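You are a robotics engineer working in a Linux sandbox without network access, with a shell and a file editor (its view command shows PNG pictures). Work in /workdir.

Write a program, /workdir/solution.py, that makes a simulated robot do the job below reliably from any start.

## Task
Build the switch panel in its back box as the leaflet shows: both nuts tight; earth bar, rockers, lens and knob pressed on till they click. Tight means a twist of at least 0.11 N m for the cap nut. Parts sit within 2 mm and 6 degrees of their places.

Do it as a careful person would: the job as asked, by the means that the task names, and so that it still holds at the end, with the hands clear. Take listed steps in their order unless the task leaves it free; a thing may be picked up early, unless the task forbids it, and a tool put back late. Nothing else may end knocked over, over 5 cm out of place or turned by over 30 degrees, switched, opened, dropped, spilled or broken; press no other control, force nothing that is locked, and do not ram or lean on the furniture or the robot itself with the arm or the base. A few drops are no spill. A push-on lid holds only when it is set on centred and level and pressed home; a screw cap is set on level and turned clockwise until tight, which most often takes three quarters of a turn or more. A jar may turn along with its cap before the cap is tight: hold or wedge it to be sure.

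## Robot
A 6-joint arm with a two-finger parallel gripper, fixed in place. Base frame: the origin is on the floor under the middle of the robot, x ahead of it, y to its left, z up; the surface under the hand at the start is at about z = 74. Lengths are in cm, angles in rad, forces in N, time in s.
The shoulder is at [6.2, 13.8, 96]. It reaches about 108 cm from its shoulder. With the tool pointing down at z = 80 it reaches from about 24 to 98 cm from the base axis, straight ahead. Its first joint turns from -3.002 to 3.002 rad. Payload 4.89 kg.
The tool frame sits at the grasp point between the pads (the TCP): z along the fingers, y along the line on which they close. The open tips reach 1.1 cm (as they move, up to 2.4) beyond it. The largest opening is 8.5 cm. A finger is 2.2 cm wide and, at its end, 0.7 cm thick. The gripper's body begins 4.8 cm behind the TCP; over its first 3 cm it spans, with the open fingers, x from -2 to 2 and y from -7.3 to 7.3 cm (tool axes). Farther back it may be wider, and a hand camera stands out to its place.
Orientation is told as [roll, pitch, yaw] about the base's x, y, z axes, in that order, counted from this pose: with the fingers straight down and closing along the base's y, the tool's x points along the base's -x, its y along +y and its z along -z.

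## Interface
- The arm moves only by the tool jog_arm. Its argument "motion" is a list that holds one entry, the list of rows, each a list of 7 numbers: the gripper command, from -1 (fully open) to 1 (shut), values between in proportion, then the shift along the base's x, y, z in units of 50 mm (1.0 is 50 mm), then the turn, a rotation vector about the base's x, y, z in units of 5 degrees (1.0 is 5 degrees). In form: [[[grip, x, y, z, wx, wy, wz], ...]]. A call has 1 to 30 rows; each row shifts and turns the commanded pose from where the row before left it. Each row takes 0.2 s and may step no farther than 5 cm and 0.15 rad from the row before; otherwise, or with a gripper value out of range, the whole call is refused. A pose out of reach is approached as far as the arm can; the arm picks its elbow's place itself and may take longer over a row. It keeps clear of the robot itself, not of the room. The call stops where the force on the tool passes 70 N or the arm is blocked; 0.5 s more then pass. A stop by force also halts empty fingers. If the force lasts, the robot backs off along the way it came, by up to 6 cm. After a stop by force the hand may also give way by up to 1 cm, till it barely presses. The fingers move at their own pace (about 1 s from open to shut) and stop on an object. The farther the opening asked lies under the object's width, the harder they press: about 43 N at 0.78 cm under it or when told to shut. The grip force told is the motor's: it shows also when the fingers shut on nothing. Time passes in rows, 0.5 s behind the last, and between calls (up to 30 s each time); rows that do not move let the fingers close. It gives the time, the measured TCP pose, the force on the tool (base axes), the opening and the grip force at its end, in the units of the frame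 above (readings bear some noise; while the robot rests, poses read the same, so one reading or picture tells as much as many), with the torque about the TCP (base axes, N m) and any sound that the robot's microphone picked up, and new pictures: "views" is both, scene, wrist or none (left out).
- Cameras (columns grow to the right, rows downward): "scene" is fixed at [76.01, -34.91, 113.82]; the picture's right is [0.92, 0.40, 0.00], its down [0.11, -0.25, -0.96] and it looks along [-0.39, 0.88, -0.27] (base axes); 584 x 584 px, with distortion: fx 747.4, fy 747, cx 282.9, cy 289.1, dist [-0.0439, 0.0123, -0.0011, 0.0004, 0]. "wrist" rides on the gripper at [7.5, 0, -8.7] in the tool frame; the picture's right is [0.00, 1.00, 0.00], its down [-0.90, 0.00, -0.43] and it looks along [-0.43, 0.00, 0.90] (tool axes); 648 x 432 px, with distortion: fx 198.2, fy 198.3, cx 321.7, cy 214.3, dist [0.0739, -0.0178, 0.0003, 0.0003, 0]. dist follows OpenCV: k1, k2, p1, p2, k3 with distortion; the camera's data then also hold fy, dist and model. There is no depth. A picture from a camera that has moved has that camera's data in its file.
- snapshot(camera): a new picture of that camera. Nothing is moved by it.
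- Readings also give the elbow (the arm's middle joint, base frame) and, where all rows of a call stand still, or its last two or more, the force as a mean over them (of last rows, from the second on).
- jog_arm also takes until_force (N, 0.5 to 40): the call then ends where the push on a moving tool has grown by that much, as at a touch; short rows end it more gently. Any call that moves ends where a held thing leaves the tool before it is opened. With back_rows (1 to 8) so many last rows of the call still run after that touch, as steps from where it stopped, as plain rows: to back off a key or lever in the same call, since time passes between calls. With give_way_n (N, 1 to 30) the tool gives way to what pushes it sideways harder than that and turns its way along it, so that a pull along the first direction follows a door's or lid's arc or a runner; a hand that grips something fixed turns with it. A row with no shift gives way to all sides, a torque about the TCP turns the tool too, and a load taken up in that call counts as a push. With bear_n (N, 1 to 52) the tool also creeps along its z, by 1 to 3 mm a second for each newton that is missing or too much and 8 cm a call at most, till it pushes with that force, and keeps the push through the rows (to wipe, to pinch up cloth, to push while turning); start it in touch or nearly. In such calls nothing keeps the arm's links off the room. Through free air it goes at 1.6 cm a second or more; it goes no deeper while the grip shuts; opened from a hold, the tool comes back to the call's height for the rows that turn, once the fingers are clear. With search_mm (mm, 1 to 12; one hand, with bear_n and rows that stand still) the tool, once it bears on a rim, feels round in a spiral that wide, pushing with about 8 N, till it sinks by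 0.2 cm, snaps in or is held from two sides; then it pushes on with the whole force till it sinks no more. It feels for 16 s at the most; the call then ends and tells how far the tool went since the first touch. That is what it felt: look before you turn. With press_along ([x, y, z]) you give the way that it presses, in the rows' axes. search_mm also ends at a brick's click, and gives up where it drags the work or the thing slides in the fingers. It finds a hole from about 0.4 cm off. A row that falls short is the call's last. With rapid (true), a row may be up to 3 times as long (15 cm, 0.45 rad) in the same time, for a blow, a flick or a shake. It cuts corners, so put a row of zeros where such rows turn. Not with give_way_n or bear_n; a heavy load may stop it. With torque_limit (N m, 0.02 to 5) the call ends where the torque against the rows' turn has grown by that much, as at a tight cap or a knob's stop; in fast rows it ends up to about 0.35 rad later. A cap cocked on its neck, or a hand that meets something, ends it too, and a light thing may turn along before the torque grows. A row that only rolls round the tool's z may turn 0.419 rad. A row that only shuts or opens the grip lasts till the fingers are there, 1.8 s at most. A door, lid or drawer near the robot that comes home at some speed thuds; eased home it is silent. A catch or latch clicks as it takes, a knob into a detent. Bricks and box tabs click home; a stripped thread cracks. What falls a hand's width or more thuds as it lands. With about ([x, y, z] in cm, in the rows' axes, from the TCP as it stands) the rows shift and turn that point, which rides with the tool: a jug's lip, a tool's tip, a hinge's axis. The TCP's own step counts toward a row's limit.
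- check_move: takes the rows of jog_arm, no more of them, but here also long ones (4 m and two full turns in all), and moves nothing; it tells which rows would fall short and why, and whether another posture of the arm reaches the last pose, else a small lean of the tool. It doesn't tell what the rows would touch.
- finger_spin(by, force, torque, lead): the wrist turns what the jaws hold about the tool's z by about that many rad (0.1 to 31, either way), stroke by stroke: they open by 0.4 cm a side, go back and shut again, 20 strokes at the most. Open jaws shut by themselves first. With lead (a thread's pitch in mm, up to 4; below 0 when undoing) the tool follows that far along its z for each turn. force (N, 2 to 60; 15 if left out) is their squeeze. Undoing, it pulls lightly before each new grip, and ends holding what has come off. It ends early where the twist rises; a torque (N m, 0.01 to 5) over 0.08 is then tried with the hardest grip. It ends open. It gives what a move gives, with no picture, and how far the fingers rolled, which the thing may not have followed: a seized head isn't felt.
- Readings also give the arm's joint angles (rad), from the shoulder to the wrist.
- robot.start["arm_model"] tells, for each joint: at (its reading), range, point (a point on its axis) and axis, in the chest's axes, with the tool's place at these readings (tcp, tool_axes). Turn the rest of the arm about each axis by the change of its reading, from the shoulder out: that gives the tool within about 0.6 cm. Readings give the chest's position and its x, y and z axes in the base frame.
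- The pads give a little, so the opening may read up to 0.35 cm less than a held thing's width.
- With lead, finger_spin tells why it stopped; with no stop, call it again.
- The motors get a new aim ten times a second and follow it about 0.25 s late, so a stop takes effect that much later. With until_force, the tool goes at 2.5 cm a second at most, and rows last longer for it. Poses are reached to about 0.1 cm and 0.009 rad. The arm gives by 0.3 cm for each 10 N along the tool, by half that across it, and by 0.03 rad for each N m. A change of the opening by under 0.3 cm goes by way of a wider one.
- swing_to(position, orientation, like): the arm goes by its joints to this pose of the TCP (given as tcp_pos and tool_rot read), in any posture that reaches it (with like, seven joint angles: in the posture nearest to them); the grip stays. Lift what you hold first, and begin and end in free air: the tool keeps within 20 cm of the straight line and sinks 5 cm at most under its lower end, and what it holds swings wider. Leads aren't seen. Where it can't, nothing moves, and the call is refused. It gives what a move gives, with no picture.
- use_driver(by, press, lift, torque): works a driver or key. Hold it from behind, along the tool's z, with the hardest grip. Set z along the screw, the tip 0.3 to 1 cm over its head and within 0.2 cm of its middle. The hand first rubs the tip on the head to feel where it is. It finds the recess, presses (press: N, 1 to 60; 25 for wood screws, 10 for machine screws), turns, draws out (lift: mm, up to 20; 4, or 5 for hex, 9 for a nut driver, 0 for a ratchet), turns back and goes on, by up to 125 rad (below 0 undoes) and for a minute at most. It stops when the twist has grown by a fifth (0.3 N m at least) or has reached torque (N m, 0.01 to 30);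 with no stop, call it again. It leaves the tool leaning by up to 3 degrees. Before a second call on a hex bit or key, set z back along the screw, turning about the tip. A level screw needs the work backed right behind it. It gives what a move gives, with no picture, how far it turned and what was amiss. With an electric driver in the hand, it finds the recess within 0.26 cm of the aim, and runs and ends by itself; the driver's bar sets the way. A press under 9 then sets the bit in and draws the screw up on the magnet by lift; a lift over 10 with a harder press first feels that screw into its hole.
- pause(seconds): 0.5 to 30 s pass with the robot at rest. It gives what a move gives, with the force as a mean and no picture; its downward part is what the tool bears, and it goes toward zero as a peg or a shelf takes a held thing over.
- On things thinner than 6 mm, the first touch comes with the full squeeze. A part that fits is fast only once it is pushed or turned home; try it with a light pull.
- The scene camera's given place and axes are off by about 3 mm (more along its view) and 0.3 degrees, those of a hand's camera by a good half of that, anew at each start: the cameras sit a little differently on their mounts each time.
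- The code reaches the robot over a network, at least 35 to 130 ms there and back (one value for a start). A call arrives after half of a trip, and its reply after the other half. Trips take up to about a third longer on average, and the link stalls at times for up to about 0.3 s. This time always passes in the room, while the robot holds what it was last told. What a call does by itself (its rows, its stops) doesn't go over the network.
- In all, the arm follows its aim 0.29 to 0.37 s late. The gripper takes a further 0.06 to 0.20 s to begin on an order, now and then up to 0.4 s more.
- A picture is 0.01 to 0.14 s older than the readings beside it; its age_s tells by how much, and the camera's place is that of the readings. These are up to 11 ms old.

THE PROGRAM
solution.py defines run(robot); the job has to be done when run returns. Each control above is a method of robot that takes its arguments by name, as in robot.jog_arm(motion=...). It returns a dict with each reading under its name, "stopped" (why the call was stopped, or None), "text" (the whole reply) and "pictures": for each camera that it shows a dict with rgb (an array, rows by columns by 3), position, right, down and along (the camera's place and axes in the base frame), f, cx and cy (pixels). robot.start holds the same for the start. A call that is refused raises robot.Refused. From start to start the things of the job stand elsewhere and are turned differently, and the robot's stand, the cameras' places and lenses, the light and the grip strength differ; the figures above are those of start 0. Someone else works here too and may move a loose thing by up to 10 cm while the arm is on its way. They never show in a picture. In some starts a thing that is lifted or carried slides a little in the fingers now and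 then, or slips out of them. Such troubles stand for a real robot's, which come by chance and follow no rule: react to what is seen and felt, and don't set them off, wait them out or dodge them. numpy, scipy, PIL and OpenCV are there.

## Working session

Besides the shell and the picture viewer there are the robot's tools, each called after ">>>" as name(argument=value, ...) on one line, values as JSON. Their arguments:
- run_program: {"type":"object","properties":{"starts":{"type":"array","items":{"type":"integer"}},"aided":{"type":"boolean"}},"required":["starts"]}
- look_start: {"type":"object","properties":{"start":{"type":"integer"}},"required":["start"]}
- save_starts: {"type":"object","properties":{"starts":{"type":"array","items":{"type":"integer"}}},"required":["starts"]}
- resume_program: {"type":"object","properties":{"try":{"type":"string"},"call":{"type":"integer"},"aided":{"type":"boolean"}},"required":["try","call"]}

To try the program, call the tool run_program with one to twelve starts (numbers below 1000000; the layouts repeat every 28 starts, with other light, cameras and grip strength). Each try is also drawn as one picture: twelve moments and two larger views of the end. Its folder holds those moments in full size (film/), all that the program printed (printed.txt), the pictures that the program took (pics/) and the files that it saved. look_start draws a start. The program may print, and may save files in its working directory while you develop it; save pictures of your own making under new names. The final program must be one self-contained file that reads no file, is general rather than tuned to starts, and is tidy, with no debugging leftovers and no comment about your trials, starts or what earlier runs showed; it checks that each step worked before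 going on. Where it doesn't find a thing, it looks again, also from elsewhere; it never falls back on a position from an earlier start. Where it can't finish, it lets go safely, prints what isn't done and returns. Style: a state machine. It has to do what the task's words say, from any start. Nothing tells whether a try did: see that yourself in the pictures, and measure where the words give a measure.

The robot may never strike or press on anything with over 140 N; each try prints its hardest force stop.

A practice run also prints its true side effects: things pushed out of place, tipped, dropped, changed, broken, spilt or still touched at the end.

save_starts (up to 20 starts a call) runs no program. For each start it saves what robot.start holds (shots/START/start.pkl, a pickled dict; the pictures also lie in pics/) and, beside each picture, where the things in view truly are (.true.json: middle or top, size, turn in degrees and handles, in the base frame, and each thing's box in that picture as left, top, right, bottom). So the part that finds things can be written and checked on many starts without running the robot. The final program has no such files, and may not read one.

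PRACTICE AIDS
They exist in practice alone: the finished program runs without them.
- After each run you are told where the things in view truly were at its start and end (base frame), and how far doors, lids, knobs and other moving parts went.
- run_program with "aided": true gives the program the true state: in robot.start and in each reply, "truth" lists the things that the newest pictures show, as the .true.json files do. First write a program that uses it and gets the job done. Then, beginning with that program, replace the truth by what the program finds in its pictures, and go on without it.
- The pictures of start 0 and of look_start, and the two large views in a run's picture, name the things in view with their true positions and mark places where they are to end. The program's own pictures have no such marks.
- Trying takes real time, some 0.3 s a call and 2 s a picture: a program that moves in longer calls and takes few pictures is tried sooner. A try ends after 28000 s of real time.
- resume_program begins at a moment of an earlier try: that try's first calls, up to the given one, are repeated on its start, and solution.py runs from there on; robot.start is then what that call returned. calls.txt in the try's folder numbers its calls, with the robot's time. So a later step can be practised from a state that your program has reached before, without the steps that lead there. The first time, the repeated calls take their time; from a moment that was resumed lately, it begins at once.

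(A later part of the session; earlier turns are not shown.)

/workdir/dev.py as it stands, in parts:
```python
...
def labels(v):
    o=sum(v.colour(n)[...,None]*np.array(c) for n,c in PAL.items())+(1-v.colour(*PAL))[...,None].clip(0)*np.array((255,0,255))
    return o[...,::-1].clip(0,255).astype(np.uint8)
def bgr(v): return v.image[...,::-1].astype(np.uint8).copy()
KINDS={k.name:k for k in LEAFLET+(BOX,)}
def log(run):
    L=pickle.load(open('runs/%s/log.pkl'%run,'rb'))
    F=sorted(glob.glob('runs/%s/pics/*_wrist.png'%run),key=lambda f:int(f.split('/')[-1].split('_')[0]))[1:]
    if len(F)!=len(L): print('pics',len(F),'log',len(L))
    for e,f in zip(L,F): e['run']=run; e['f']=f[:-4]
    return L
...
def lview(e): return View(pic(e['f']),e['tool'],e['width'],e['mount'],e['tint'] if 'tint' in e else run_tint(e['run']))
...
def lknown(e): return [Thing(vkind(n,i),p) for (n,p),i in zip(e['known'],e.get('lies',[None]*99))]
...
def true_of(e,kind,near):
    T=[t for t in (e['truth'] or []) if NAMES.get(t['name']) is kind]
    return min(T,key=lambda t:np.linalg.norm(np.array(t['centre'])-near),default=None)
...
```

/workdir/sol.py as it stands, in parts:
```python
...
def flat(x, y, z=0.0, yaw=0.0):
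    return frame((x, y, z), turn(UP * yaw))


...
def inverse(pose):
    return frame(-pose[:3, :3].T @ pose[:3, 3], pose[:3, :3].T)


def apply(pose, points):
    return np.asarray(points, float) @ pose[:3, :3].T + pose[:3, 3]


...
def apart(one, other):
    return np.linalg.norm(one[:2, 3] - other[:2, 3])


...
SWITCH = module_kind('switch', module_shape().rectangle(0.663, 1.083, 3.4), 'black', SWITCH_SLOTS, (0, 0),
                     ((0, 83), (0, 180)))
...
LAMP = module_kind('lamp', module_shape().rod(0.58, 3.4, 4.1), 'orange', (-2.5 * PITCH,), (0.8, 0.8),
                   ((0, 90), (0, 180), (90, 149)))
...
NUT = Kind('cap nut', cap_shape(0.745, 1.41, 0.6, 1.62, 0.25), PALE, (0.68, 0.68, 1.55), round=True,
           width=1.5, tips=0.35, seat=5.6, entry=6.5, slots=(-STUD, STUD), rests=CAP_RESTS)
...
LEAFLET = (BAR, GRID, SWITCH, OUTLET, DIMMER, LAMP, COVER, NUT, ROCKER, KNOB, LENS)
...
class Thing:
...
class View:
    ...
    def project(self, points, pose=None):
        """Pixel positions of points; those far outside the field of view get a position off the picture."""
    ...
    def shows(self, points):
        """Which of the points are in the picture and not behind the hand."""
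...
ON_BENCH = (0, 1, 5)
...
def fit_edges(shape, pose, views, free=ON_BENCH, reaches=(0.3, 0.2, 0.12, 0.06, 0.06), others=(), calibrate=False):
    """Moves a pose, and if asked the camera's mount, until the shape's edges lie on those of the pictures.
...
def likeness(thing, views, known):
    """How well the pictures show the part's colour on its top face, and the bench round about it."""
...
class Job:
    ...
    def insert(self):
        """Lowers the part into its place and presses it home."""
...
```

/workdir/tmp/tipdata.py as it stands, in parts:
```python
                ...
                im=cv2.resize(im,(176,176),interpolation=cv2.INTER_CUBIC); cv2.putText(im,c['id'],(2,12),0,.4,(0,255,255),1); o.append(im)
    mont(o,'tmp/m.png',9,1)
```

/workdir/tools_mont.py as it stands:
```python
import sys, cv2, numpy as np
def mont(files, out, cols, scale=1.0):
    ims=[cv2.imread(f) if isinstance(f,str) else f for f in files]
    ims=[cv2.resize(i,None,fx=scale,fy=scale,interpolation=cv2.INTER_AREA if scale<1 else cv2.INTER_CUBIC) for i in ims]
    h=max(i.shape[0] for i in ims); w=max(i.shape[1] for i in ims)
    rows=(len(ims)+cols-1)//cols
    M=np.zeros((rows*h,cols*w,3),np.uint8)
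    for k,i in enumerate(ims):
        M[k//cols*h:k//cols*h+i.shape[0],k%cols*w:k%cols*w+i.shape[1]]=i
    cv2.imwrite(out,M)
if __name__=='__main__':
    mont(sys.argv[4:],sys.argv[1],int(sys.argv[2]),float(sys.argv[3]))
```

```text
                                                                                                                                                                                                                                                                                                                                                                                                                                                                                                                                                                                                                                                                                                                                                                                                                                                                                                                                                                                                                                                                                                                                                                                                                                                                                                                                                                                                                                                                                                                                                                                                                                                                                                                                                                                                                                                                                                                                                                                                                                                                                                                                                                                                                                                    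                                                                                                                                                                                                                                            
calls 443 real 1941 cpu 120

start 58: the program ran to its end; ended at 489 s after 150 calls; force stops 0; side effects: none; picture: runs/018_start58/film.png
truly, at the start (base frame, cm): module grid middle [39.5, 47.2, 74.4], turned 143.0 degrees; lamp module middle [23.2, 64.9, 76.1], turned 121.0 degrees; switch module middle [24.2, 57.2, 75.7], turned 2.0 degrees; switch module middle [26.1, 49.9, 75.7], turned 51.0 degrees; switch module middle [37.2, 71.9, 75.7], turned 84.0 degrees; dimmer module middle [31.3, 60.2, 76.2], turned -40.0 degrees; outlet module middle [25.5, 75.7, 75.7], turned -71.0 degrees; cover plate middle [53.9, 65.2, 74.4], turned -46.0 degrees; earth bar middle [68.0, 35.6, 74.7], turned 20.0 degrees; cap nut middle [58.7, 40.7, 74.8], turned 121.0 degrees; cap nut middle [62.6, 45.3, 74.8], turned 26.0 degrees; rocker middle [69.8, 44.2, 74.7], turned -46.0 degrees; rocker middle [52.4, 39.0, 74.7], turned -147.0 degrees; rocker middle [52.1, 31.8, 74.7], turned -168.0 degrees; lamp lens middle [77.2, 40.5, 74.6], turned -49.0 degrees; dimmer knob middle [76.6, 46.1, 74.7], turned -84.0 degrees
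truly, at the end (base frame, cm): module grid middle [46.3, 57.6, 78.4], turned 135.0 degrees; lamp module middle [23.2, 64.9, 76.1], turned 121.0 degrees; switch module middle [45.3, 58.5, 78.4], turned 135.0 degrees; switch module middle [26.1, 49.9, 75.7], turned 51.0 degrees; switch module middle [43.5, 60.3, 78.4], turned 135.0 degrees; dimmer module middle [31.3, 60.2, 76.2], turned -40.0 degrees; outlet module middle [25.5, 75.7, 75.7], turned -71.0 degrees; cover plate middle [53.9, 65.2, 74.4], turned -46.0 degrees; cap nut middle [58.7, 40.7, 74.8], turned 121.0 degrees; cap nut middle [62.6, 45.3, 74.8], turned 26.0 degrees; rocker middle [69.8, 44.2, 74.7], turned -46.0 degrees; rocker middle [52.4, 39.0, 74.7], turned -147.0 degrees; rocker middle [52.1, 31.8, 74.7], turned -168.0 degrees; lamp lens middle [77.2, 40.5, 74.6], turned -49.0 degrees; dimmer knob middle [76.6, 46.1, 74.7], turned -84.0 degrees; back box middle [46.3, 57.6, 77.4], turned -45.0 degrees
er, lamp, cover, cap nut, cap nut, rocker, rocker, rocker, knob, lens.
                                                                                                                                                                                                                                                                                                                                                                                                                                                                                                                                                                                                                                                                                                                                                                                                                                                                                                                                                                                                                                                                                                                                                                                                                                                                                                                                                                                        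                                                                                                                                                                                                                                                                                                                                                                                                                                                                                                                                                                                                                                                                                                                                                                                                                                                                                                                                                                                                                                                                                                        
calls 150 real 1169 cpu 393

start 59: the program ran to its end; ended at 1036 s after 360 calls; force stops 0; side effects: none; picture: runs/018_start59/film.png
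truly, at the start (base frame, cm): module grid middle [14.4, 62.0, 74.4], turned -57.0 degrees; lamp module middle [29.6, 81.7, 76.1], turned -27.0 degrees; switch module middle [20.1, 73.1, 75.7], turned 147.0 degrees; switch module middle [11.7, 91.5, 75.7], turned -125.0 degrees; switch module middle [20.2, 81.8, 75.7], turned 107.0 degrees; dimmer module middle [6.0, 78.1, 76.2], turned -20.0 degrees; outlet module middle [10.7, 82.9, 75.7], turned -165.0 degrees; cover plate middle [42.5, 68.7, 74.4], turned -41.0 degrees; earth bar middle [52.4, 53.5, 74.7], turned 17.0 degrees; cap nut middle [28.3, 61.2, 74.8], turned 32.0 degrees; cap nut middle [61.9, 43.7, 74.8], turned 6.0 degrees; rocker middle [45.7, 32.3, 74.7], turned 24.0 degrees; rocker middle [53.9, 45.5, 74.7], turned -147.0 degrees; rocker middle [33.1, 51.2, 74.7], turned 161.0 degrees; lamp lens middle [49.1, 40.7, 74.6], turned -165.0 degrees; dimmer knob middle [55.9, 31.4, 74.7], turned 174.0 degrees
truly, at the end (base frame, cm): module grid middle [35.7, 61.2, 78.4], turned -45.0 degrees; lamp module middle [31.1, 65.8, 78.8], turned -45.0 degrees; switch module middle [34.8, 62.1, 78.4], turned 135.0 degrees; switch module middle [36.6, 60.3, 78.4], turned -45.0 degrees; switch module middle [32.9, 64.0, 78.4], turned 135.0 degrees; dimmer module middle [38.4, 58.5, 78.9], turned -45.0 degrees; outlet module middle [40.2, 56.6, 78.4], turned -45.0 degrees; cover plate middle [35.6, 61.2, 79.2], turned -45.0 degrees; cap nut middle [28.3, 61.2, 74.8], turned 32.0 degrees; cap nut middle [28.9, 68.0, 80.4], turned 95.0 degrees; rocker middle [45.7, 32.3, 74.7], turned 24.0 degrees; rocker middle [53.9, 45.5, 74.7], turned -147.0 degrees; rocker middle [33.1, 51.2, 74.7], turned 161.0 degrees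; lamp lens middle [49.1, 40.7, 74.6], turned -165.0 degrees; dimmer knob middle [55.9, 31.4, 74.7], turned 174.0 degrees; back box middle [35.6, 61.2, 77.4], turned -45.0 degrees
ve_up -> DONE
Not fitted: cap nut, rocker, rocker, rocker, knob, lens.
                                                                                                                                                                                                                                                                                                                                                                                                                                                                                                                                                                                                                                                                                                                                                                                                                                                                                                                                                                                                                                                                                                                                                                                                                                                                                                                                                                                                                                                                                                                                                                                                                                                                                                                                                                                                                                                                                                                                                                                                                                                                                                                                                                                                                                     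                                                                                                                                                                                                                                                           
calls 360 real 1555 cpu 155

start 61: the program ran to its end; ended at 1262 s after 449 calls; force stops 0; side effects: none; picture: runs/018_start61/film.png
truly, at the start (base frame, cm): module grid middle [42.6, 54.4, 74.4], turned -45.0 degrees; lamp module middle [23.2, 78.7, 76.1], turned 178.0 degrees; switch module middle [27.6, 72.5, 75.7], turned 37.0 degrees; switch module middle [39.8, 95.7, 75.7], turned -30.0 degrees; switch module middle [45.1, 77.9, 75.7], turned 74.0 degrees; dimmer module middle [41.3, 86.1, 76.2], turned -21.0 degrees; outlet module middle [30.7, 64.9, 75.7], turned 140.0 degrees; cover plate middle [57.7, 67.9, 74.4], turned -40.0 degrees; earth bar middle [67.8, 46.3, 74.7], turned 158.0 degrees; cap nut middle [40.8, 44.5, 74.8], turned 14.0 degrees; cap nut middle [59.8, 41.2, 74.8], turned 66.0 degrees; rocker middle [69.7, 30.6, 74.7], turned -19.0 degrees; rocker middle [66.4, 37.8, 74.7], turned 137.0 degrees; rocker middle [83.4, 47.3, 74.7], turned -142.0 degrees; lamp lens middle [62.9, 52.0, 74.6], turned -141.0 degrees; dimmer knob middle [50.4, 35.5, 74.7], turned 38.0 degrees
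truly, at the end (base frame, cm): module grid middle [49.8, 61.2, 78.4], turned -45.0 degrees; lamp module middle [45.2, 65.7, 78.8], turned -45.0 degrees; switch module middle [49.0, 62.1, 78.4], turned 135.0 degrees; switch module middle [50.8, 60.3, 78.4], turned 135.0 degrees; switch module middle [47.1, 63.9, 78.4], turned 135.0 degrees; dimmer module middle [52.6, 58.4, 78.9], turned -45.0 degrees; outlet module middle [54.4, 56.6, 78.4], turned -45.0 degrees; cover plate middle [49.8, 61.2, 79.2], turned -45.0 degrees; cap nut middle [43.0, 67.9, 80.4], turned 85.0 degrees; cap nut middle [56.7, 54.4, 80.4], turned -29.0 degrees; rocker middle [50.8, 60.3, 80.4], turned -45.0 degrees; rocker middle [49.0, 62.1, 80.4], turned -45.0 degrees; rocker middle [47.1, 63.9, 80.4], turned -45.0 degrees; lamp lens middle [45.2, 65.7, 80.8], turned 28.0 degrees; dimmer knob middle [52.6, 58.4, 80.9], turned -36.0 degrees; back box middle [49.9, 61.2, 77.4], turned -45.0 degrees
 [447] choose -> WITHDRAW
  [449] withdraw -> DONE
The panel is built.
                                                                                                                                                                                                                                                                                                                                                                                                                                                                                                                                                                                                                                                                                                                                                                                                                                                                                                                                                                                                                                                                                                                                                                                                                                                                                                                                                                                          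                                                                                                                                                                                                                                                                                                                                                                                                                                                                                                                                                                                                                                                                                                                                                                                                                                                                                                                                                                                                                                                                                                      
calls 449 real 1881 cpu 133

start 64: the program ran to its end; ended at 1070 s after 371 calls; force stops 0; side effects: none; picture: runs/018_start64/film.png
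truly, at the start (base frame, cm): module grid middle [42.0, 47.1, 74.4], turned -58.0 degrees; lamp module middle [16.6, 65.9, 76.1], turned -49.0 degrees; switch module middle [31.7, 95.8, 75.7], turned -79.0 degrees; switch module middle [24.7, 73.4, 75.7], turned -33.0 degrees; switch module middle [29.9, 59.1, 75.7], turned 52.0 degrees; dimmer module middle [36.6, 80.8, 76.2], turned -169.0 degrees; outlet module middle [32.0, 87.6, 75.7], turned -127.0 degrees; cover plate middle [49.8, 68.0, 74.4], turned -50.0 degrees; earth bar middle [62.1, 50.3, 74.7], turned 101.0 degrees; cap nut middle [62.0, 60.1, 74.8], turned -175.0 degrees; cap nut middle [67.8, 35.8, 74.8], turned 138.0 degrees; rocker middle [75.7, 42.8, 74.7], turned 139.0 degrees; rocker middle [48.9, 31.4, 74.7], turned 40.0 degrees; rocker middle [63.8, 42.2, 74.7], turned 85.0 degrees; lamp lens middle [54.2, 37.3, 74.6], turned -109.0 degrees; dimmer knob middle [62.2, 31.9, 74.7], turned -122.0 degrees
truly, at the end (base frame, cm): module grid middle [42.8, 61.2, 78.4], turned -45.0 degrees; lamp module middle [38.2, 65.8, 78.8], turned -45.0 degrees; switch module middle [43.7, 60.3, 78.4], turned -45.0 degrees; switch module middle [41.9, 62.1, 78.4], turned -45.0 degrees; switch module middle [40.1, 64.0, 78.4], turned 135.0 degrees; dimmer module middle [45.5, 58.5, 78.9], turned -45.0 degrees; outlet module middle [47.4, 56.6, 78.4], turned 135.0 degrees; cover plate middle [42.9, 61.2, 79.2], turned -45.0 degrees; cap nut middle [36.0, 68.0, 80.4], turned -100.0 degrees; cap nut middle [49.6, 54.4, 80.4], turned 56.0 degrees; rocker middle [41.9, 62.1, 80.4], turned -45.0 degrees; rocker middle [43.7, 60.3, 80.4], turned 135.0 degrees; rocker middle [40.1, 64.0, 80.4], turned 135.0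 degrees; lamp lens middle [38.2, 65.8, 80.8], turned -4.0 degrees; dimmer knob middle [45.5, 58.5, 80.9], turned -2.0 degrees; back box middle [42.8, 61.2, 77.4], turned -45.0 degrees
  [369] choose -> WITHDRAW
  [371] withdraw -> DONE
The panel is built.
                                                                                                                                                                                                                                                                                                                                                                                                                                                                                                                                                                                                                                                                                                                                                                                                                                                                                                                                                                                                                                                                                                                                                                                                                                                                                                                                                                                                                                                                                                                                                                                                                                                                                                                                                                                                                                                                                                                                                                                                                                                                                                                                                                                                                               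                                                                                                                                                                                                                                                                 
calls 371 real 1724 cpu 93

start 70: the program ran to its end; ended at 1217 s after 367 calls; force stops 0; side effects: none; picture: runs/018_start70/film.png
truly, at the start (base frame, cm): module grid middle [42.6, 51.6, 74.4], turned -41.0 degrees; lamp module middle [34.4, 48.5, 76.1], turned -128.0 degrees; switch module middle [27.7, 70.0, 75.7], turned 64.0 degrees; switch module middle [25.5, 88.1, 75.7], turned 37.0 degrees; switch module middle [21.4, 75.3, 75.7], turned -32.0 degrees; dimmer module middle [38.4, 84.2, 76.2], turned 137.0 degrees; outlet module middle [23.8, 82.0, 75.7], turned -172.0 degrees; cover plate middle [51.4, 71.7, 74.4], turned 141.0 degrees; earth bar middle [66.6, 56.3, 74.7], turned 2.0 degrees; cap nut middle [27.0, 61.3, 74.8], turned 1.0 degrees; cap nut middle [67.1, 40.2, 74.8], turned 79.0 degrees; rocker middle [61.8, 50.7, 74.7], turned -80.0 degrees; rocker middle [73.3, 51.8, 74.7], turned -55.0 degrees; rocker middle [43.4, 40.2, 74.7], turned -179.0 degrees; lamp lens middle [51.3, 36.5, 74.6], turned -4.0 degrees; dimmer knob middle [61.2, 38.1, 74.7], turned -76.0 degrees
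truly, at the end (base frame, cm): module grid middle [46.2, 64.6, 78.4], turned 135.0 degrees; lamp module middle [34.4, 48.5, 76.1], turned -128.0 degrees; switch module middle [47.1, 63.7, 78.4], turned 135.0 degrees; switch module middle [43.5, 67.4, 78.4], turned 135.0 degrees; switch module middle [45.3, 65.6, 78.4], turned -45.0 degrees; dimmer module middle [49.0, 61.8, 78.9], turned 135.0 degrees; outlet module middle [50.8, 60.0, 78.4], turned 135.0 degrees; cover plate middle [51.4, 71.7, 74.4], turned 141.0 degrees; cap nut middle [27.0, 61.3, 74.8], turned 1.0 degrees; cap nut middle [67.1, 40.2, 74.8], turned 79.0 degrees; rocker middle [61.8, 50.7, 74.7], turned -80.0 degrees; rocker middle [73.3, 51.8, 74.7], turned -55.0 degrees; rocker middle [43.4, 40.2, 74.7], turned -179.0 degrees; lamp lens middle [51.3, 36.5, 74.6], turned -4.0 degrees; dimmer knob middle [61.2, 38.1, 74.7], turned -76.0 degrees; back box middle [46.3, 64.7, 77.4], turned -45.0 degrees
ed: lamp, cover, cap nut, cap nut, rocker, rocker, rocker, knob, lens.
                                                                                                                                                                                                                                                                                                                                                                                                                                                                                                                                                                                                                                                                                                                                                                                                                                                                                                                                                                                                                                                                                                                                                                                                                                                                                                                                                                                          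                                                                                                                                                                                                                                                                                                                                                                                                                                                                                                                                                                                                                                                                                                                                                                                                                                                                                                                                                                                                                                                                                                      
calls 367 real 1819 cpu 430

start 71: the program ran to its end; ended at 1119 s after 377 calls; force stops 0; side effects: none; picture: runs/018_start71/film.png
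truly, at the start (base frame, cm): module grid middle [28.7, 46.1, 74.4], turned -48.0 degrees; lamp module middle [29.3, 74.7, 76.1], turned -56.0 degrees; switch module middle [23.6, 77.9, 75.7], turned -136.0 degrees; switch module middle [19.3, 69.8, 75.7], turned 3.0 degrees; switch module middle [35.4, 89.8, 75.7], turned 133.0 degrees; dimmer module middle [6.3, 71.5, 76.2], turned -126.0 degrees; outlet module middle [12.2, 74.6, 75.7], turned 70.0 degrees; cover plate middle [44.6, 66.5, 74.4], turned -43.0 degrees; earth bar middle [32.0, 55.1, 74.7], turned 137.0 degrees; cap nut middle [41.0, 42.9, 74.8], turned 125.0 degrees; cap nut middle [42.6, 37.8, 74.8], turned -109.0 degrees; rocker middle [50.6, 37.9, 74.7], turned 150.0 degrees; rocker middle [58.0, 43.1, 74.7], turned -86.0 degrees; rocker middle [62.2, 32.7, 74.7], turned 158.0 degrees; lamp lens middle [42.5, 31.9, 74.6], turned -17.0 degrees; dimmer knob middle [46.1, 27.8, 74.7], turned 141.0 degrees
truly, at the end (base frame, cm): module grid middle [39.3, 57.6, 78.4], turned -45.0 degrees; lamp module middle [34.7, 62.2, 78.8], turned -45.0 degrees; switch module middle [36.5, 60.4, 78.4], turned -45.0 degrees; switch module middle [38.3, 58.5, 78.4], turned 135.0 degrees; switch module middle [40.2, 56.7, 78.4], turned 135.0 degrees; dimmer module middle [42.0, 54.9, 78.9], turned -45.0 degrees; outlet module middle [43.9, 53.0, 78.4], turned -45.0 degrees; cover plate middle [39.3, 57.6, 79.2], turned -45.0 degrees; cap nut middle [46.0, 50.8, 80.4], turned 28.0 degrees; cap nut middle [32.5, 64.4, 80.4], turned -27.0 degrees; rocker middle [36.5, 60.4, 80.4], turned -45.0 degrees; rocker middle [38.3, 58.5, 80.4], turned -45.0 degrees; rocker middle [40.2, 56.7, 80.4], turned -45.0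 degrees; lamp lens middle [34.7, 62.2, 80.8], turned 88.0 degrees; dimmer knob middle [42.0, 54.9, 80.9], turned -100.0 degrees; back box middle [39.2, 57.6, 77.4], turned -45.0 degrees
 [375] choose -> WITHDRAW
  [377] withdraw -> DONE
The panel is built.
                                                                                                                                                                                                                                                                                                                                                                                                                                                                                                                                                                                                                                                                                                                                                                                                                                                                                                                                                                                                                                                                                                                                                                                                                                                                                                                                                                                                                                                                                                                                                                                                                                                                                                                                                                                                                                                                                                                                                                                                                                                                                                                                                                                                                              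                                                                                                                                                                                                                                                                  
calls 377 real 1739 cpu 107

start 75: the program ran to its end; ended at 1185 s after 420 calls; force stops 0; side effects: none; picture: runs/018_start75/film.png
truly, at the start (base frame, cm): module grid middle [42.5, 53.7, 74.4], turned -51.0 degrees; lamp module middle [40.0, 97.0, 76.1], turned -125.0 degrees; switch module middle [25.4, 60.8, 75.7], turned -65.0 degrees; switch module middle [16.2, 80.4, 75.7], turned 139.0 degrees; switch module middle [39.6, 86.6, 75.7], turned -158.0 degrees; dimmer module middle [24.8, 74.6, 76.2], turned 175.0 degrees; outlet module middle [19.5, 89.6, 75.7], turned -163.0 degrees; cover plate middle [53.0, 71.2, 74.4], turned -49.0 degrees; earth bar middle [61.4, 52.5, 74.7], turned -97.0 degrees; cap nut middle [38.5, 45.2, 74.8], turned 169.0 degrees; cap nut middle [47.7, 36.5, 74.8], turned -59.0 degrees; rocker middle [78.5, 52.2, 74.7], turned -142.0 degrees; rocker middle [53.3, 43.7, 74.7], turned 40.0 degrees; rocker middle [66.7, 60.1, 74.7], turned -140.0 degrees; lamp lens middle [55.6, 38.6, 74.6], turned 4.0 degrees; dimmer knob middle [28.8, 56.5, 74.7], turned 72.0 degrees
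truly, at the end (base frame, cm): module grid middle [46.4, 64.7, 78.4], turned -45.0 degrees; lamp module middle [41.8, 69.3, 78.8], turned -45.0 degrees; switch module middle [45.5, 65.6, 78.4], turned -45.0 degrees; switch module middle [43.6, 67.5, 78.4], turned 135.0 degrees; switch module middle [47.3, 63.8, 78.4], turned -45.0 degrees; dimmer module middle [49.1, 62.0, 78.9], turned 135.0 degrees; outlet module middle [50.9, 60.1, 78.4], turned 135.0 degrees; cover plate middle [46.4, 64.7, 79.2], turned 135.0 degrees; cap nut middle [39.6, 71.5, 80.4], turned -124.0 degrees; cap nut middle [53.2, 57.9, 80.4], turned -155.0 degrees; rocker middle [43.6, 67.5, 80.4], turned -45.0 degrees; rocker middle [47.3, 63.8, 80.4], turned 135.0 degrees; rocker middle [45.5, 65.6, 80.4], turned -45.0 degrees; lamp lens middle [41.8, 69.3, 80.8], turned 109.0 degrees; dimmer knob middle [49.1, 62.0, 80.9], turned -32.0 degrees; back box middle [46.4, 64.7, 77.4], turned -45.0 degrees
 [418] choose -> WITHDRAW
  [420] withdraw -> DONE
The panel is built.
                                                                                                                                                                                                                                                                                                                                                                                                                                                                                                                                                                                                                                                                                                                                                                                                                                                                                                                                                                                                                                                                                                                                                                                                                                                                                                                                                                                      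                                                                                                                                                                                                                                                                                                                                                                                                                                                                                                                                                                                                                                                                                                                                                                                                                                                                                                                                                                                                                                                                                                          
calls 420 real 1784 cpu 121

start 76: the program ran to its end; ended at 1073 s after 356 calls; force stops 0; side effects: none; picture: runs/018_start76/film.png
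truly, at the start (base frame, cm): module grid middle [35.2, 52.1, 74.4], turned -45.0 degrees; lamp module middle [59.1, 49.6, 76.1], turned 61.0 degrees; switch module middle [34.5, 91.2, 75.7], turned -35.0 degrees; switch module middle [28.3, 66.2, 75.7], turned -135.0 degrees; switch module middle [15.2, 78.4, 75.7], turned -29.0 degrees; dimmer module middle [16.5, 70.5, 76.2], turned -75.0 degrees; outlet module middle [28.6, 78.3, 75.7], turned 167.0 degrees; cover plate middle [44.2, 74.7, 74.4], turned -46.0 degrees; earth bar middle [62.2, 55.9, 74.7], turned -69.0 degrees; cap nut middle [31.9, 46.8, 74.8], turned -72.0 degrees; cap nut middle [28.7, 50.2, 74.8], turned -4.0 degrees; rocker middle [55.9, 27.3, 74.7], turned -131.0 degrees; rocker middle [52.4, 43.7, 74.7], turned 151.0 degrees; rocker middle [48.4, 34.9, 74.7], turned -15.0 degrees; lamp lens middle [43.7, 39.7, 74.6], turned -103.0 degrees; dimmer knob middle [62.6, 45.3, 74.7], turned 165.0 degrees
truly, at the end (base frame, cm): module grid middle [42.8, 61.2, 78.4], turned -45.0 degrees; lamp module middle [38.2, 65.8, 78.8], turned 135.0 degrees; switch module middle [43.7, 60.3, 78.4], turned -45.0 degrees; switch module middle [41.9, 62.1, 78.4], turned -45.0 degrees; switch module middle [40.0, 64.0, 78.4], turned -45.0 degrees; dimmer module middle [45.6, 58.5, 78.9], turned -45.0 degrees; outlet module middle [47.4, 56.6, 78.4], turned 135.0 degrees; cover plate middle [42.8, 61.2, 79.2], turned -45.0 degrees; cap nut middle [36.0, 68.0, 80.4], turned -45.0 degrees; cap nut middle [49.6, 54.4, 80.4], turned -111.0 degrees; rocker middle [43.7, 60.3, 80.4], turned -45.0 degrees; rocker middle [41.9, 62.1, 80.4], turned -45.0 degrees; rocker middle [40.0, 64.0, 80.4], turned 135.0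 degrees; lamp lens middle [38.2, 65.8, 80.8], turned 2.0 degrees; dimmer knob middle [45.6, 58.5, 80.9], turned 90.0 degrees; back box middle [42.8, 61.2, 77.4], turned -45.0 degrees
 [354] choose -> WITHDRAW
  [356] withdraw -> DONE
The panel is built.
                                                                                                                                                                                                                                                                                                                                                                                                                                                                                                                                                                                                                                                                                                                                                                                                                                                                                                                                                                                                                                                                                                                                                                                                                                                                                                                                                                                                                                                                                                                                                                                                                                                                                                                                                                                                                                                                                                                                                                                                                                                                                                                                                                                                                                 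                                                                                                                                                                                                                                                               
calls 356 real 1702 cpu 108

start 78: the program ran to its end; ended at 1093 s after 373 calls; force stops 0; side effects: none; picture: runs/018_start78/film.png
truly, at the start (base frame, cm): module grid middle [44.4, -43.6, 74.4], turned -137.0 degrees; lamp module middle [61.8, -30.7, 76.1], turned 150.0 degrees; switch module middle [57.9, -42.4, 75.7], turned 102.0 degrees; switch module middle [78.3, -48.3, 75.7], turned -79.0 degrees; switch module middle [68.8, -44.7, 75.7], turned -172.0 degrees; dimmer module middle [56.8, -27.3, 76.2], turned -92.0 degrees; outlet module middle [38.3, -39.6, 75.7], turned 168.0 degrees; cover plate middle [57.1, -60.1, 74.4], turned -134.0 degrees; earth bar middle [25.0, -77.3, 74.7], turned -54.0 degrees; cap nut middle [51.1, -30.8, 74.8], turned -150.0 degrees; cap nut middle [36.9, -87.7, 74.8], turned -119.0 degrees; rocker middle [36.4, -75.1, 74.7], turned -20.0 degrees; rocker middle [39.0, -82.5, 74.7], turned -28.0 degrees; rocker middle [15.5, -76.0, 74.7], turned -103.0 degrees; lamp lens middle [25.4, -65.0, 74.6], turned -77.0 degrees; dimmer knob middle [29.5, -74.1, 74.7], turned 39.0 degrees
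truly, at the end (base frame, cm): module grid middle [47.0, -57.0, 78.4], turned -135.0 degrees; lamp module middle [51.7, -52.4, 78.8], turned 45.0 degrees; switch module middle [46.1, -57.9, 78.4], turned 45.0 degrees; switch module middle [49.8, -54.2, 78.4], turned -135.0 degrees; switch module middle [48.0, -56.1, 78.4], turned 45.0 degrees; dimmer module middle [44.2, -59.7, 78.9], turned -135.0 degrees; outlet module middle [42.5, -61.5, 78.4], turned 45.0 degrees; cover plate middle [47.1, -56.9, 79.2], turned -135.0 degrees; cap nut middle [53.9, -50.2, 80.4], turned 97.0 degrees; cap nut middle [40.3, -63.7, 80.4], turned 168.0 degrees; rocker middle [48.0, -56.1, 80.4], turned -135.0 degrees; rocker middle [49.8, -54.2, 80.4], turned -135.0 degrees; rocker middle [46.1, -57.9, 80.4], turned -135.0 degrees; lamp lens middle [51.7, -52.4, 80.8], turned -122.0 degrees; dimmer knob middle [44.2, -59.7, 80.9], turned -21.0 degrees; back box middle [47.1, -56.9, 77.4], turned -135.0 degrees
  [371] choose -> WITHDRAW
  [373] withdraw -> DONE
The panel is built.
                                                                                                                                                                                                                                                                                                                                                                                                                                                                                                                                                                                                                                                                                                                                                                                                                                                                                                                                                                                                                                                                                                                                                                                                                                                                                                                                                                   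                                                                                                                                                                                                                                                                                                                                                                                                                                                                                                                                                                                                                                                                                                                                                                                                                                                                                                                                                                                                                                                                                                                             
calls 373 real 1697 cpu 96
```

```bash
cd /workdir; cat > tmp/short.sh <<'EOF'
#!/bin/bash
# unusual lines only
for r in "$@"; do echo "== $r"; grep -v "^ *$" runs/$r/printed.txt | grep -E "LOST|slipped|examined|RIGHT|->|no room|refused|blocked|Not fitted|crowded|Trace|Error|searched|left the tool" | grep -v -E "WITHDRAW|DONE|locate -> SURVEY" | cut -c1-${W:-140}; done
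EOF
chmod +x tmp/short.sh; tmp/short.sh 018_start{35,44,55,61,64,71,75,76,78}
```

```text
== 018_start35
  [23] survey -> CHOOSE
   searched left 0.02 off [0.1  0.09] F[-0.2, -0.8, 1.5]
  [167] grasp -> CHOOSE
   examined 103 0.00 moved 2.4 | true tilt 0 at [-33.7 -10.5   2.2] d 7.2
  [177] examine -> SEARCH
  [179] search -> CHOOSE
   examined 0 0.58 moved 0.1 | true tilt 0 at [-33.7 -10.5   2.2] d 0.1
   crowded 0.08
   searched left 0.02 off [-0.01  0.05] F[0.3, 0.0, 0.5]
== 018_start44
  [23] survey -> CHOOSE
  [162] approach -> CHOOSE
   examined 0 0.65 moved 0.0 | true tilt 0 at [-16.   -7.1   2.1] d 0.1
   searched left 0.27 off [ 0.17 -0.15] F[0.2, 2.2, 0.5]
  [221] insert -> PARK
  [300] approach -> SEARCH
  [303] search -> CHOOSE
   examined 0 0.71 moved 0.0 | true tilt 0 at [33.9 -7.7  0.7] d 0.1
   searched left -0.01 off [0.12 0.03] F[0.9, 0.3, 1.8]
== 018_start55
  [23] survey -> CHOOSE
   searched left 0.37 off [-0.19 -0.03] F[0.7, -1.1, 0.6]
  [128] insert -> PARK
   examined 0 0.67 moved 0.0 | true tilt 0 at [ 1.2 -8.6  1.7] d 0.1
   searched left 0.66 off [-0.14 -0.07] F[2.6, -1.8, -0.1]
  [205] insert -> PARK
   examined 0 0.62 moved 0.2 | true tilt 0 at [ 4.  -8.4  2.2] d 0.1
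   searched left 0.56 off [-0.11 -0.08] F[3.2, 1.6, -0.9]
== 018_start61
  [23] survey -> CHOOSE
   [52] stopped in row 11: the held thing left the tool F[0.0, 0.1, -0.6] w0.00 []
   LOST at [-0.5 -8.5  6.5] from [-0.4 -9.9  0. ]
The grid slipped out of the fingers.
  [53] carry -> SEARCH
  [56] search -> CHOOSE
  [82] grasp -> CHOOSE
   examined 83 0.00 moved 2.9 | true tilt 0 at [-21.5   2.1   1.7] d 9.0
  [91] examine -> SEARCH
  [93] search -> CHOOSE
   examined 0 0.59 moved 0.1 | true tilt 0 at [-21.5   2.1   1.7] d 0.1
   searched left 0.01 off [ 0.14 -0.08] F[-0.4, 0.7, -0.3]
   searched left -0.02 off [0.13 0.02] F[-0.2, -0.9, 0.6]
   searched left 0.00 off [0.15 0.07] F[-0.2, -0.6, 0.7]
   [186] stopped in row 23: the held thing left the tool F[0.5, -0.3, 0.0] w0.00 []
   LOST at [-4.2 -5.   6.2] from [-16.2 -10.8   0. ]
The outlet slipped out of the fingers.
  [187] carry -> SEARCH
  [190] search -> CHOOSE
   examined 0 0.64 moved 0.0 | true tilt 0 at [-8.  -6.4  1.7] d 0.0
   searched left 0.49 off [-0.01 -0.26] F[-0.2, 4.2, -1.7]
== 018_start64
  [23] survey -> CHOOSE
   searched left -0.06 off [ 0.14 -0.01] F[-0.2, 1.6, 0.4]
   searched left 0.27 off [ 0.1 -0. ] F[-0.2, -1.2, 0.3]
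   searched left 0.43 off [0.09 0.19] F[-3.5, -2.1, -0.2]
   crowded 0.05
   searched left 0.00 off [0.07 0.03] F[-0.3, 0.4, 0.9]
== 018_start71
  [23] survey -> CHOOSE
   searched left 0.03 off [-0.2 -0.1] F[2.3, -1.2, 1.2]
  [144] approach -> CHOOSE
   searched left 0.02 off [0.07 0.03] F[-0.5, 0.3, 0.5]
== 018_start75
  [23] survey -> CHOOSE
   [53] stopped in row 12: the held thing left the tool F[0.5, -0.3, -0.7] w0.00 []
   LOST at [ 3.2 -6.8  6.8] from [  5.1 -10.5   0. ]
The grid slipped out of the fingers.
  [54] carry -> SEARCH
  [57] search -> CHOOSE
  [59] approach -> CHOOSE
   searched left 0.01 off [ 0.14 -0.11] F[-1.1, 0.5, 1.5]
   searched left 0.45 off [ 0.12 -0.11] F[0.2, 0.8, 1.1]
== 018_start76
  [23] survey -> CHOOSE
  [82] approach -> CHOOSE
== 018_start78
  [23] survey -> CHOOSE
```

```bash
cd /workdir; for s in 58 59 70; do tmp/short.sh 018_start$s | head -32; done
```

```text
== 018_start58
  [23] survey -> CHOOSE
  [100] choose -> SURVEY
  [113] survey -> CHOOSE
  [113] choose -> SURVEY
  [125] survey -> CHOOSE
  [125] choose -> SURVEY
  [137] survey -> CHOOSE
  [137] choose -> SURVEY
  [149] survey -> CHOOSE
  [149] choose -> SURVEY
Not fitted: switch, outlet, dimmer, lamp, cover, cap nut, cap nut, rocker, rocker, rocker, knob, lens.
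== 018_start59
  [23] survey -> CHOOSE
  [115] approach -> CHOOSE
   examined 0 0.55 moved 0.0 | true tilt 0 at [-33.2   6.2   1.7] d 0.1
  [245] approach -> SEARCH
  [248] search -> CHOOSE
   examined 0 0.17 moved 0.0 | true tilt 0 at [-5.2 -5.2  0.8] d 0.1
  [256] examine -> SEARCH
  [259] search -> CHOOSE
   examined 0 0.20 moved 0.1 | true tilt 0 at [-5.2 -5.2  0.8] d 0.2
  [269] approach -> SEARCH
  [272] search -> CHOOSE
   examined 90 0.13 moved 0.2 | true tilt 0 at [-5.2 -5.2  0.8] d 0.3
  [279] examine -> SEARCH
  [281] search -> CHOOSE
   examined 0 0.19 moved 0.3 | true tilt 0 at [-5.2 -5.2  0.8] d 0.3
  [291] approach -> SEARCH
  [294] search -> CHOOSE
   examined 0 0.16 moved 0.0 | true tilt 0 at [-5.2 -5.2  0.8] d 0.1
  [302] examine -> SEARCH
  [305] search -> CHOOSE
   examined 0 0.23 moved 0.3 | true tilt 0 at [-5.2 -5.2  0.8] d 0.3
  [315] approach -> SEARCH
  [318] search -> CHOOSE
   examined 0 0.20 moved 0.2 | true tilt 0 at [-5.2 -5.2  0.8] d 0.3
  [329] approach -> SEARCH
  [332] search -> CHOOSE
   examined 90 0.13 moved 0.1 | true tilt 0 at [-5.2 -5.2  0.8] d 0.7
  [339] examine -> SEARCH
  [341] search -> CHOOSE
   examined 90 0.11 moved 0.7 | true tilt 0 at [-5.2 -5.2  0.8] d 0.3
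  [348] examine -> SEARCH
== 018_start70
  [23] survey -> CHOOSE
  [33] carry -> PARK
   searched left 0.04 off [0.15 0.04] F[-3.3, 4.3, 7.7]
   searched left 0.01 off [ 0.07 -0.08] F[1.9, 3.2, 1.0]
  [182] approach -> SEARCH
  [185] search -> CHOOSE
   examined 180 0.12 moved 0.4 | true tilt 0 at [  3.  -19.8   2.1] d 0.6
  [193] examine -> SEARCH
  [200] search -> CHOOSE
   examined 69 0.09 moved 1.4 | true tilt 0 at [  3.  -19.8   2.1] d 0.0
  [207] examine -> SEARCH
  [213] search -> CHOOSE
   examined 149 0.05 moved 2.1 | true tilt 0 at [  3.  -19.8   2.1] d 0.4
  [220] examine -> SEARCH
  [228] search -> SURVEY
  [240] survey -> CHOOSE
   examined 103 0.09 moved 1.4 | true tilt 0 at [  3.  -19.8   2.1] d 0.1
  [247] examine -> SEARCH
  [249] search -> CHOOSE
   examined 149 0.05 moved 1.8 | true tilt 0 at [  3.  -19.8   2.1] d 1.0
  [256] examine -> SEARCH
  [264] search -> SURVEY
  [276] survey -> CHOOSE
   examined 103 0.11 moved 1.3 | true tilt 0 at [  3.  -19.8   2.1] d 0.1
  [283] examine -> SEARCH
  [289] search -> CHOOSE
   examined 149 0.03 moved 2.3 | true tilt 0 at [  3.  -19.8   2.1] d 1.1
  [296] examine -> SEARCH
  [304] search -> SURVEY
  [316] survey -> CHOOSE
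   examined 103 0.10 moved 1.5 | true tilt 0 at [  3.  -19.8   2.1] d 0.1
```

```bash
cd /workdir; python3 - <<'EOF'
from dev import *
o=[]
def add(e,k,c,half=45,txt=''):
    v=lview(e); p=v.project(np.array(c)).astype(int)
    if not v.shows(np.array([c]))[0]: return
    p=p.clip(half,np.array([648,432])-half); sl=np.s_[p[1]-half:p[1]+half,p[0]-half:p[0]+half]
    im=cv2.resize((255*(bgr(v)/255.)**.8).astype(np.uint8)[sl],(200,200),interpolation=cv2.INTER_CUBIC); cv2.putText(im,'%d %s'%(e['n'],e['state']),(2,12),0,.45,(0,255,255),1)
    o.extend([im,cv2.resize(labels(v)[sl],(200,200),interpolation=cv2.INTER_NEAREST)])
L=log('018_start58'); print(apply(inverse(L[-1]['box']),(26.1,49.9,74)))
for e in [e for e in L if e['state']=='survey'][:6]: add(e,SWITCH,(26.1,49.9,75.7),30)
while len(o)%8: o.append(o[0]*0)
L=log('018_start59')
for e in [e for e in L if 244<=e['n']<=270]: add(e,NUT,(28.3,61.2,74.8),28)
o=o[:24]
L=log('018_start70')
for e in [e for e in L if 181<=e['n']<=200]: add(e,LAMP,(34.4,48.5,76),60)
mont(o[:40],'tmp/m.png',8,1)
EOF
```

```text
[ -8.80264053 -19.7667644    0.        ]
```

View /workdir/tmp/m.png

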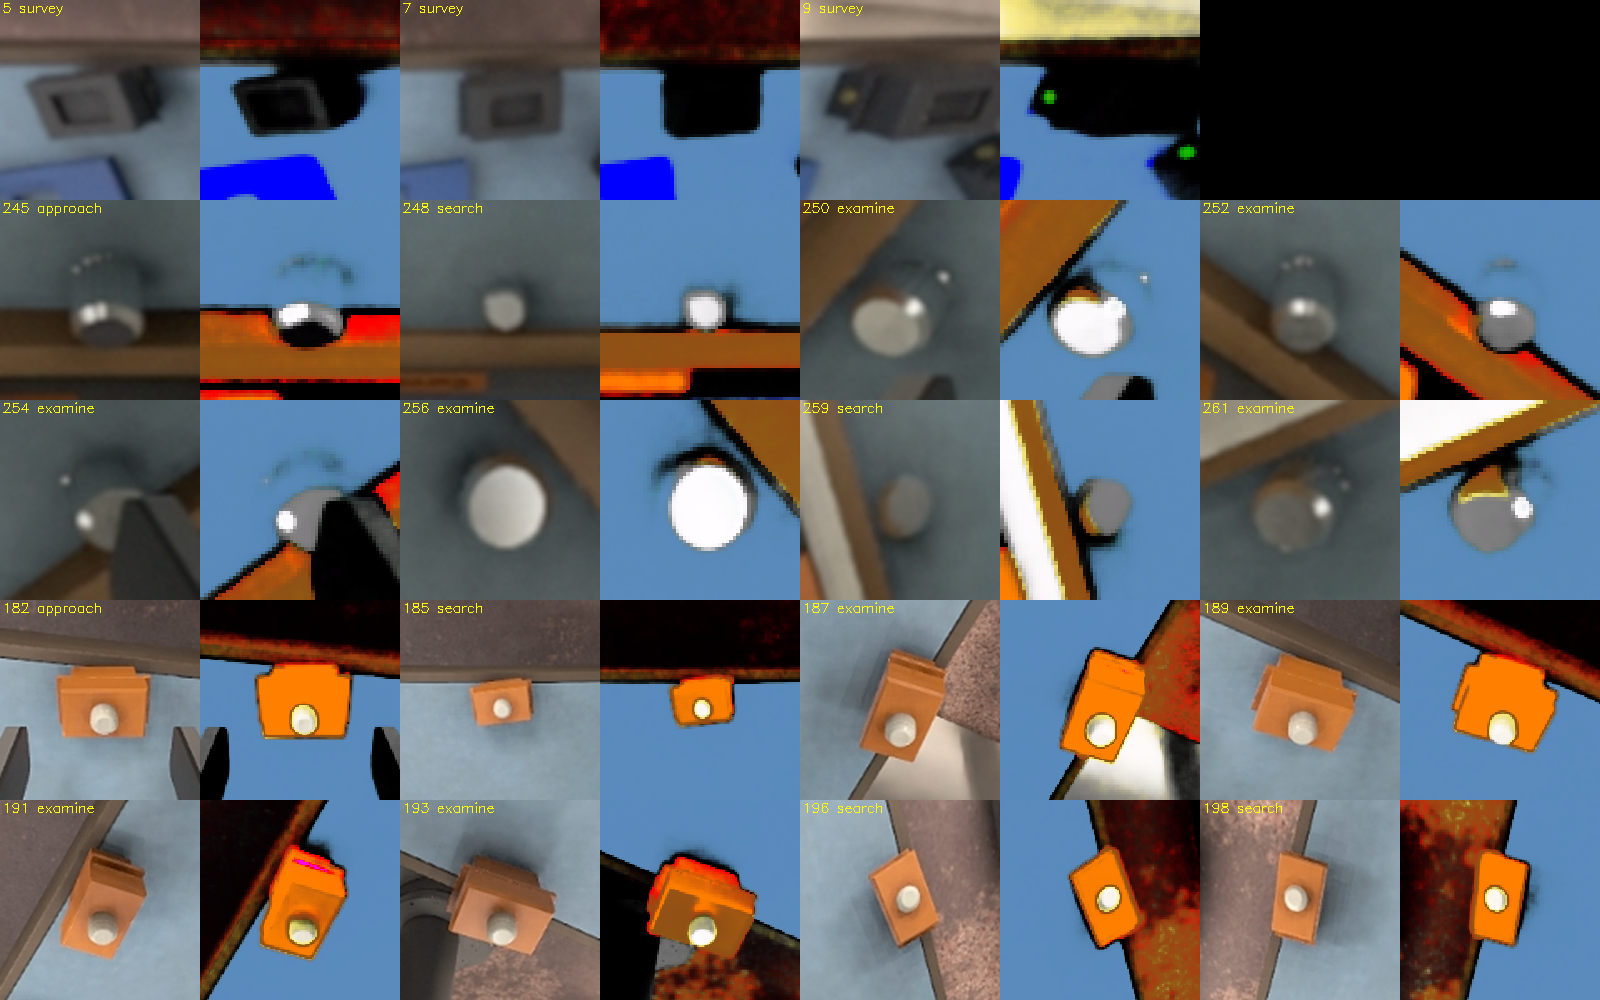

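```bash
cd /workdir; cat > tmp/s1.py <<'EOF'
import sys; sys.path.insert(0,'.')
from dev import *
from multiprocessing import Pool
cv2.setNumThreads(1)
def one(run):
    L=log(run); out=[]; rng=np.random.default_rng(1)
    for e in L:
        if e['state'] in('approach','grasp') and e['truth']:
            k=KINDS[e['part'][0]]; p=e['part'][1]; t=true_of(e,k,p[:3,3])
            if t is None or t['tilt']>5 or e.get('lie') is not None: continue
            d=np.linalg.norm((np.array(t['centre'])-p[:3,3])[:2]); v=lview(e); K=[x for x in lknown(e) if apart(x.pose,p)<24]
            f=lambda q: fit_edges(k.shape,q,[v],ON_BENCH[:2] if k.round else ON_BENCH,others=K)
            q,s=f(p)
            if d<.35: out.append((run,e['n'],e['state'],k.name,'in',s,s*likeness(Thing(k,q),[v],K)))
            elif d>.8 and apart(q,p)<.45: out.append((run,e['n'],e['state'],k.name,'moved',s,d))
            a=rng.uniform(0,7); p2=flat(*(rng.uniform(1.2,5)*np.array([np.cos(a),np.sin(a)])))@p; q,s=f(p2)
            if apart(q,p2)<.45 and d<.35: out.append((run,e['n'],e['state'],k.name,'off',s,s*likeness(Thing(k,q),[v],K)))
    return out
if __name__=='__main__':
    runs=[r.split('/')[1] for r in glob.glob('runs/018_*')+glob.glob('runs/011_start46')+glob.glob('runs/012_start4[15]')]
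    with Pool(2) as P: R=sum(P.map(one,runs),[])
    for k in LEAFLET:
        i=[r[5] for r in R if r[3]==k.name and r[4]=='in']; sc=[r[6] for r in R if r[3]==k.name and r[4]=='in']; o=[r[5] for r in R if r[3]==k.name and r[4]=='off']
        print(k.name,len(i),'support',np.sort(i)[:5].round(2),'score',np.sort(sc)[:5].round(2),'off',np.sort(o)[-5:].round(2))
    print([(r[3],round(r[5],2),round(r[6],1)) for r in R if r[4]=='moved'])
EOF
time python3 tmp/s1.py 2>&1 | sed 's/np.float64//g'
```

```text
earth bar 48 support [0.49 0.67 0.75 0.76 0.82] score [0.35 0.5  0.52 0.53 0.55] off [0.41 0.41 0.42 0.53 0.65]
grid 32 support [0.81 0.82 0.82 0.84 0.85] score [0.8  0.81 0.81 0.81 0.84] off [0.61 0.62 0.63 0.77 0.81]
switch 101 support [0.6  0.61 0.67 0.68 0.69] score [0.4  0.47 0.54 0.55 0.58] off [0.36 0.39 0.39 0.42 0.52]
outlet 38 support [0.69 0.72 0.72 0.73 0.73] score [0.6  0.63 0.64 0.64 0.67] off [0.29 0.31 0.33 0.34 0.44]
dimmer 31 support [0.65 0.68 0.71 0.72 0.73] score [0.55 0.59 0.62 0.63 0.63] off [0.27 0.28 0.42 0.45 0.52]
lamp 29 support [0.66 0.74 0.77 0.79 0.81] score [0.26 0.4  0.43 0.44 0.59] off [0.33 0.33 0.35 0.43 0.46]
cover 38 support [0.85 0.85 0.85 0.86 0.87] score [0.83 0.83 0.83 0.84 0.85] off [0.46 0.5  0.54 0.55 0.57]
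cap nut 56 support [0.63 0.67 0.71 0.71 0.73] score [0. 0. 0. 0. 0.] off [0.33 0.36 0.36 0.41 0.46]
rocker 80 support [0.62 0.62 0.79 0.81 0.83] score [0.44 0.53 0.53 0.73 0.74] off [0.57 0.59 0.6  0.63 0.67]
knob 20 support [0.79 0.81 0.81 0.81 0.82] score [0.72 0.76 0.77 0.77 0.78] off [0.2  0.22 0.24 0.26 0.42]
lens 20 support [0.77 0.77 0.77 0.78 0.8 ] score [0.3  0.67 0.77 0.77 0.78] off [0.32 0.38 0.38 0.43 0.59]
[('lamp', (0.27), (2.1)), ('rocker', (0.08), (8.0)), ('grid', (0.15), (5.3)), ('switch', (0.12), (1.8)), ('switch', (0.24), (0.8)), ('switch', (0.11), (9.0)), ('dimmer', (0.03), (7.2)), ('earth bar', (0.05), (7.4)), ('earth bar', (0.27), (1.5))]
real	1m43.805s
user	3m6.020s
sys	0m13.163s
```

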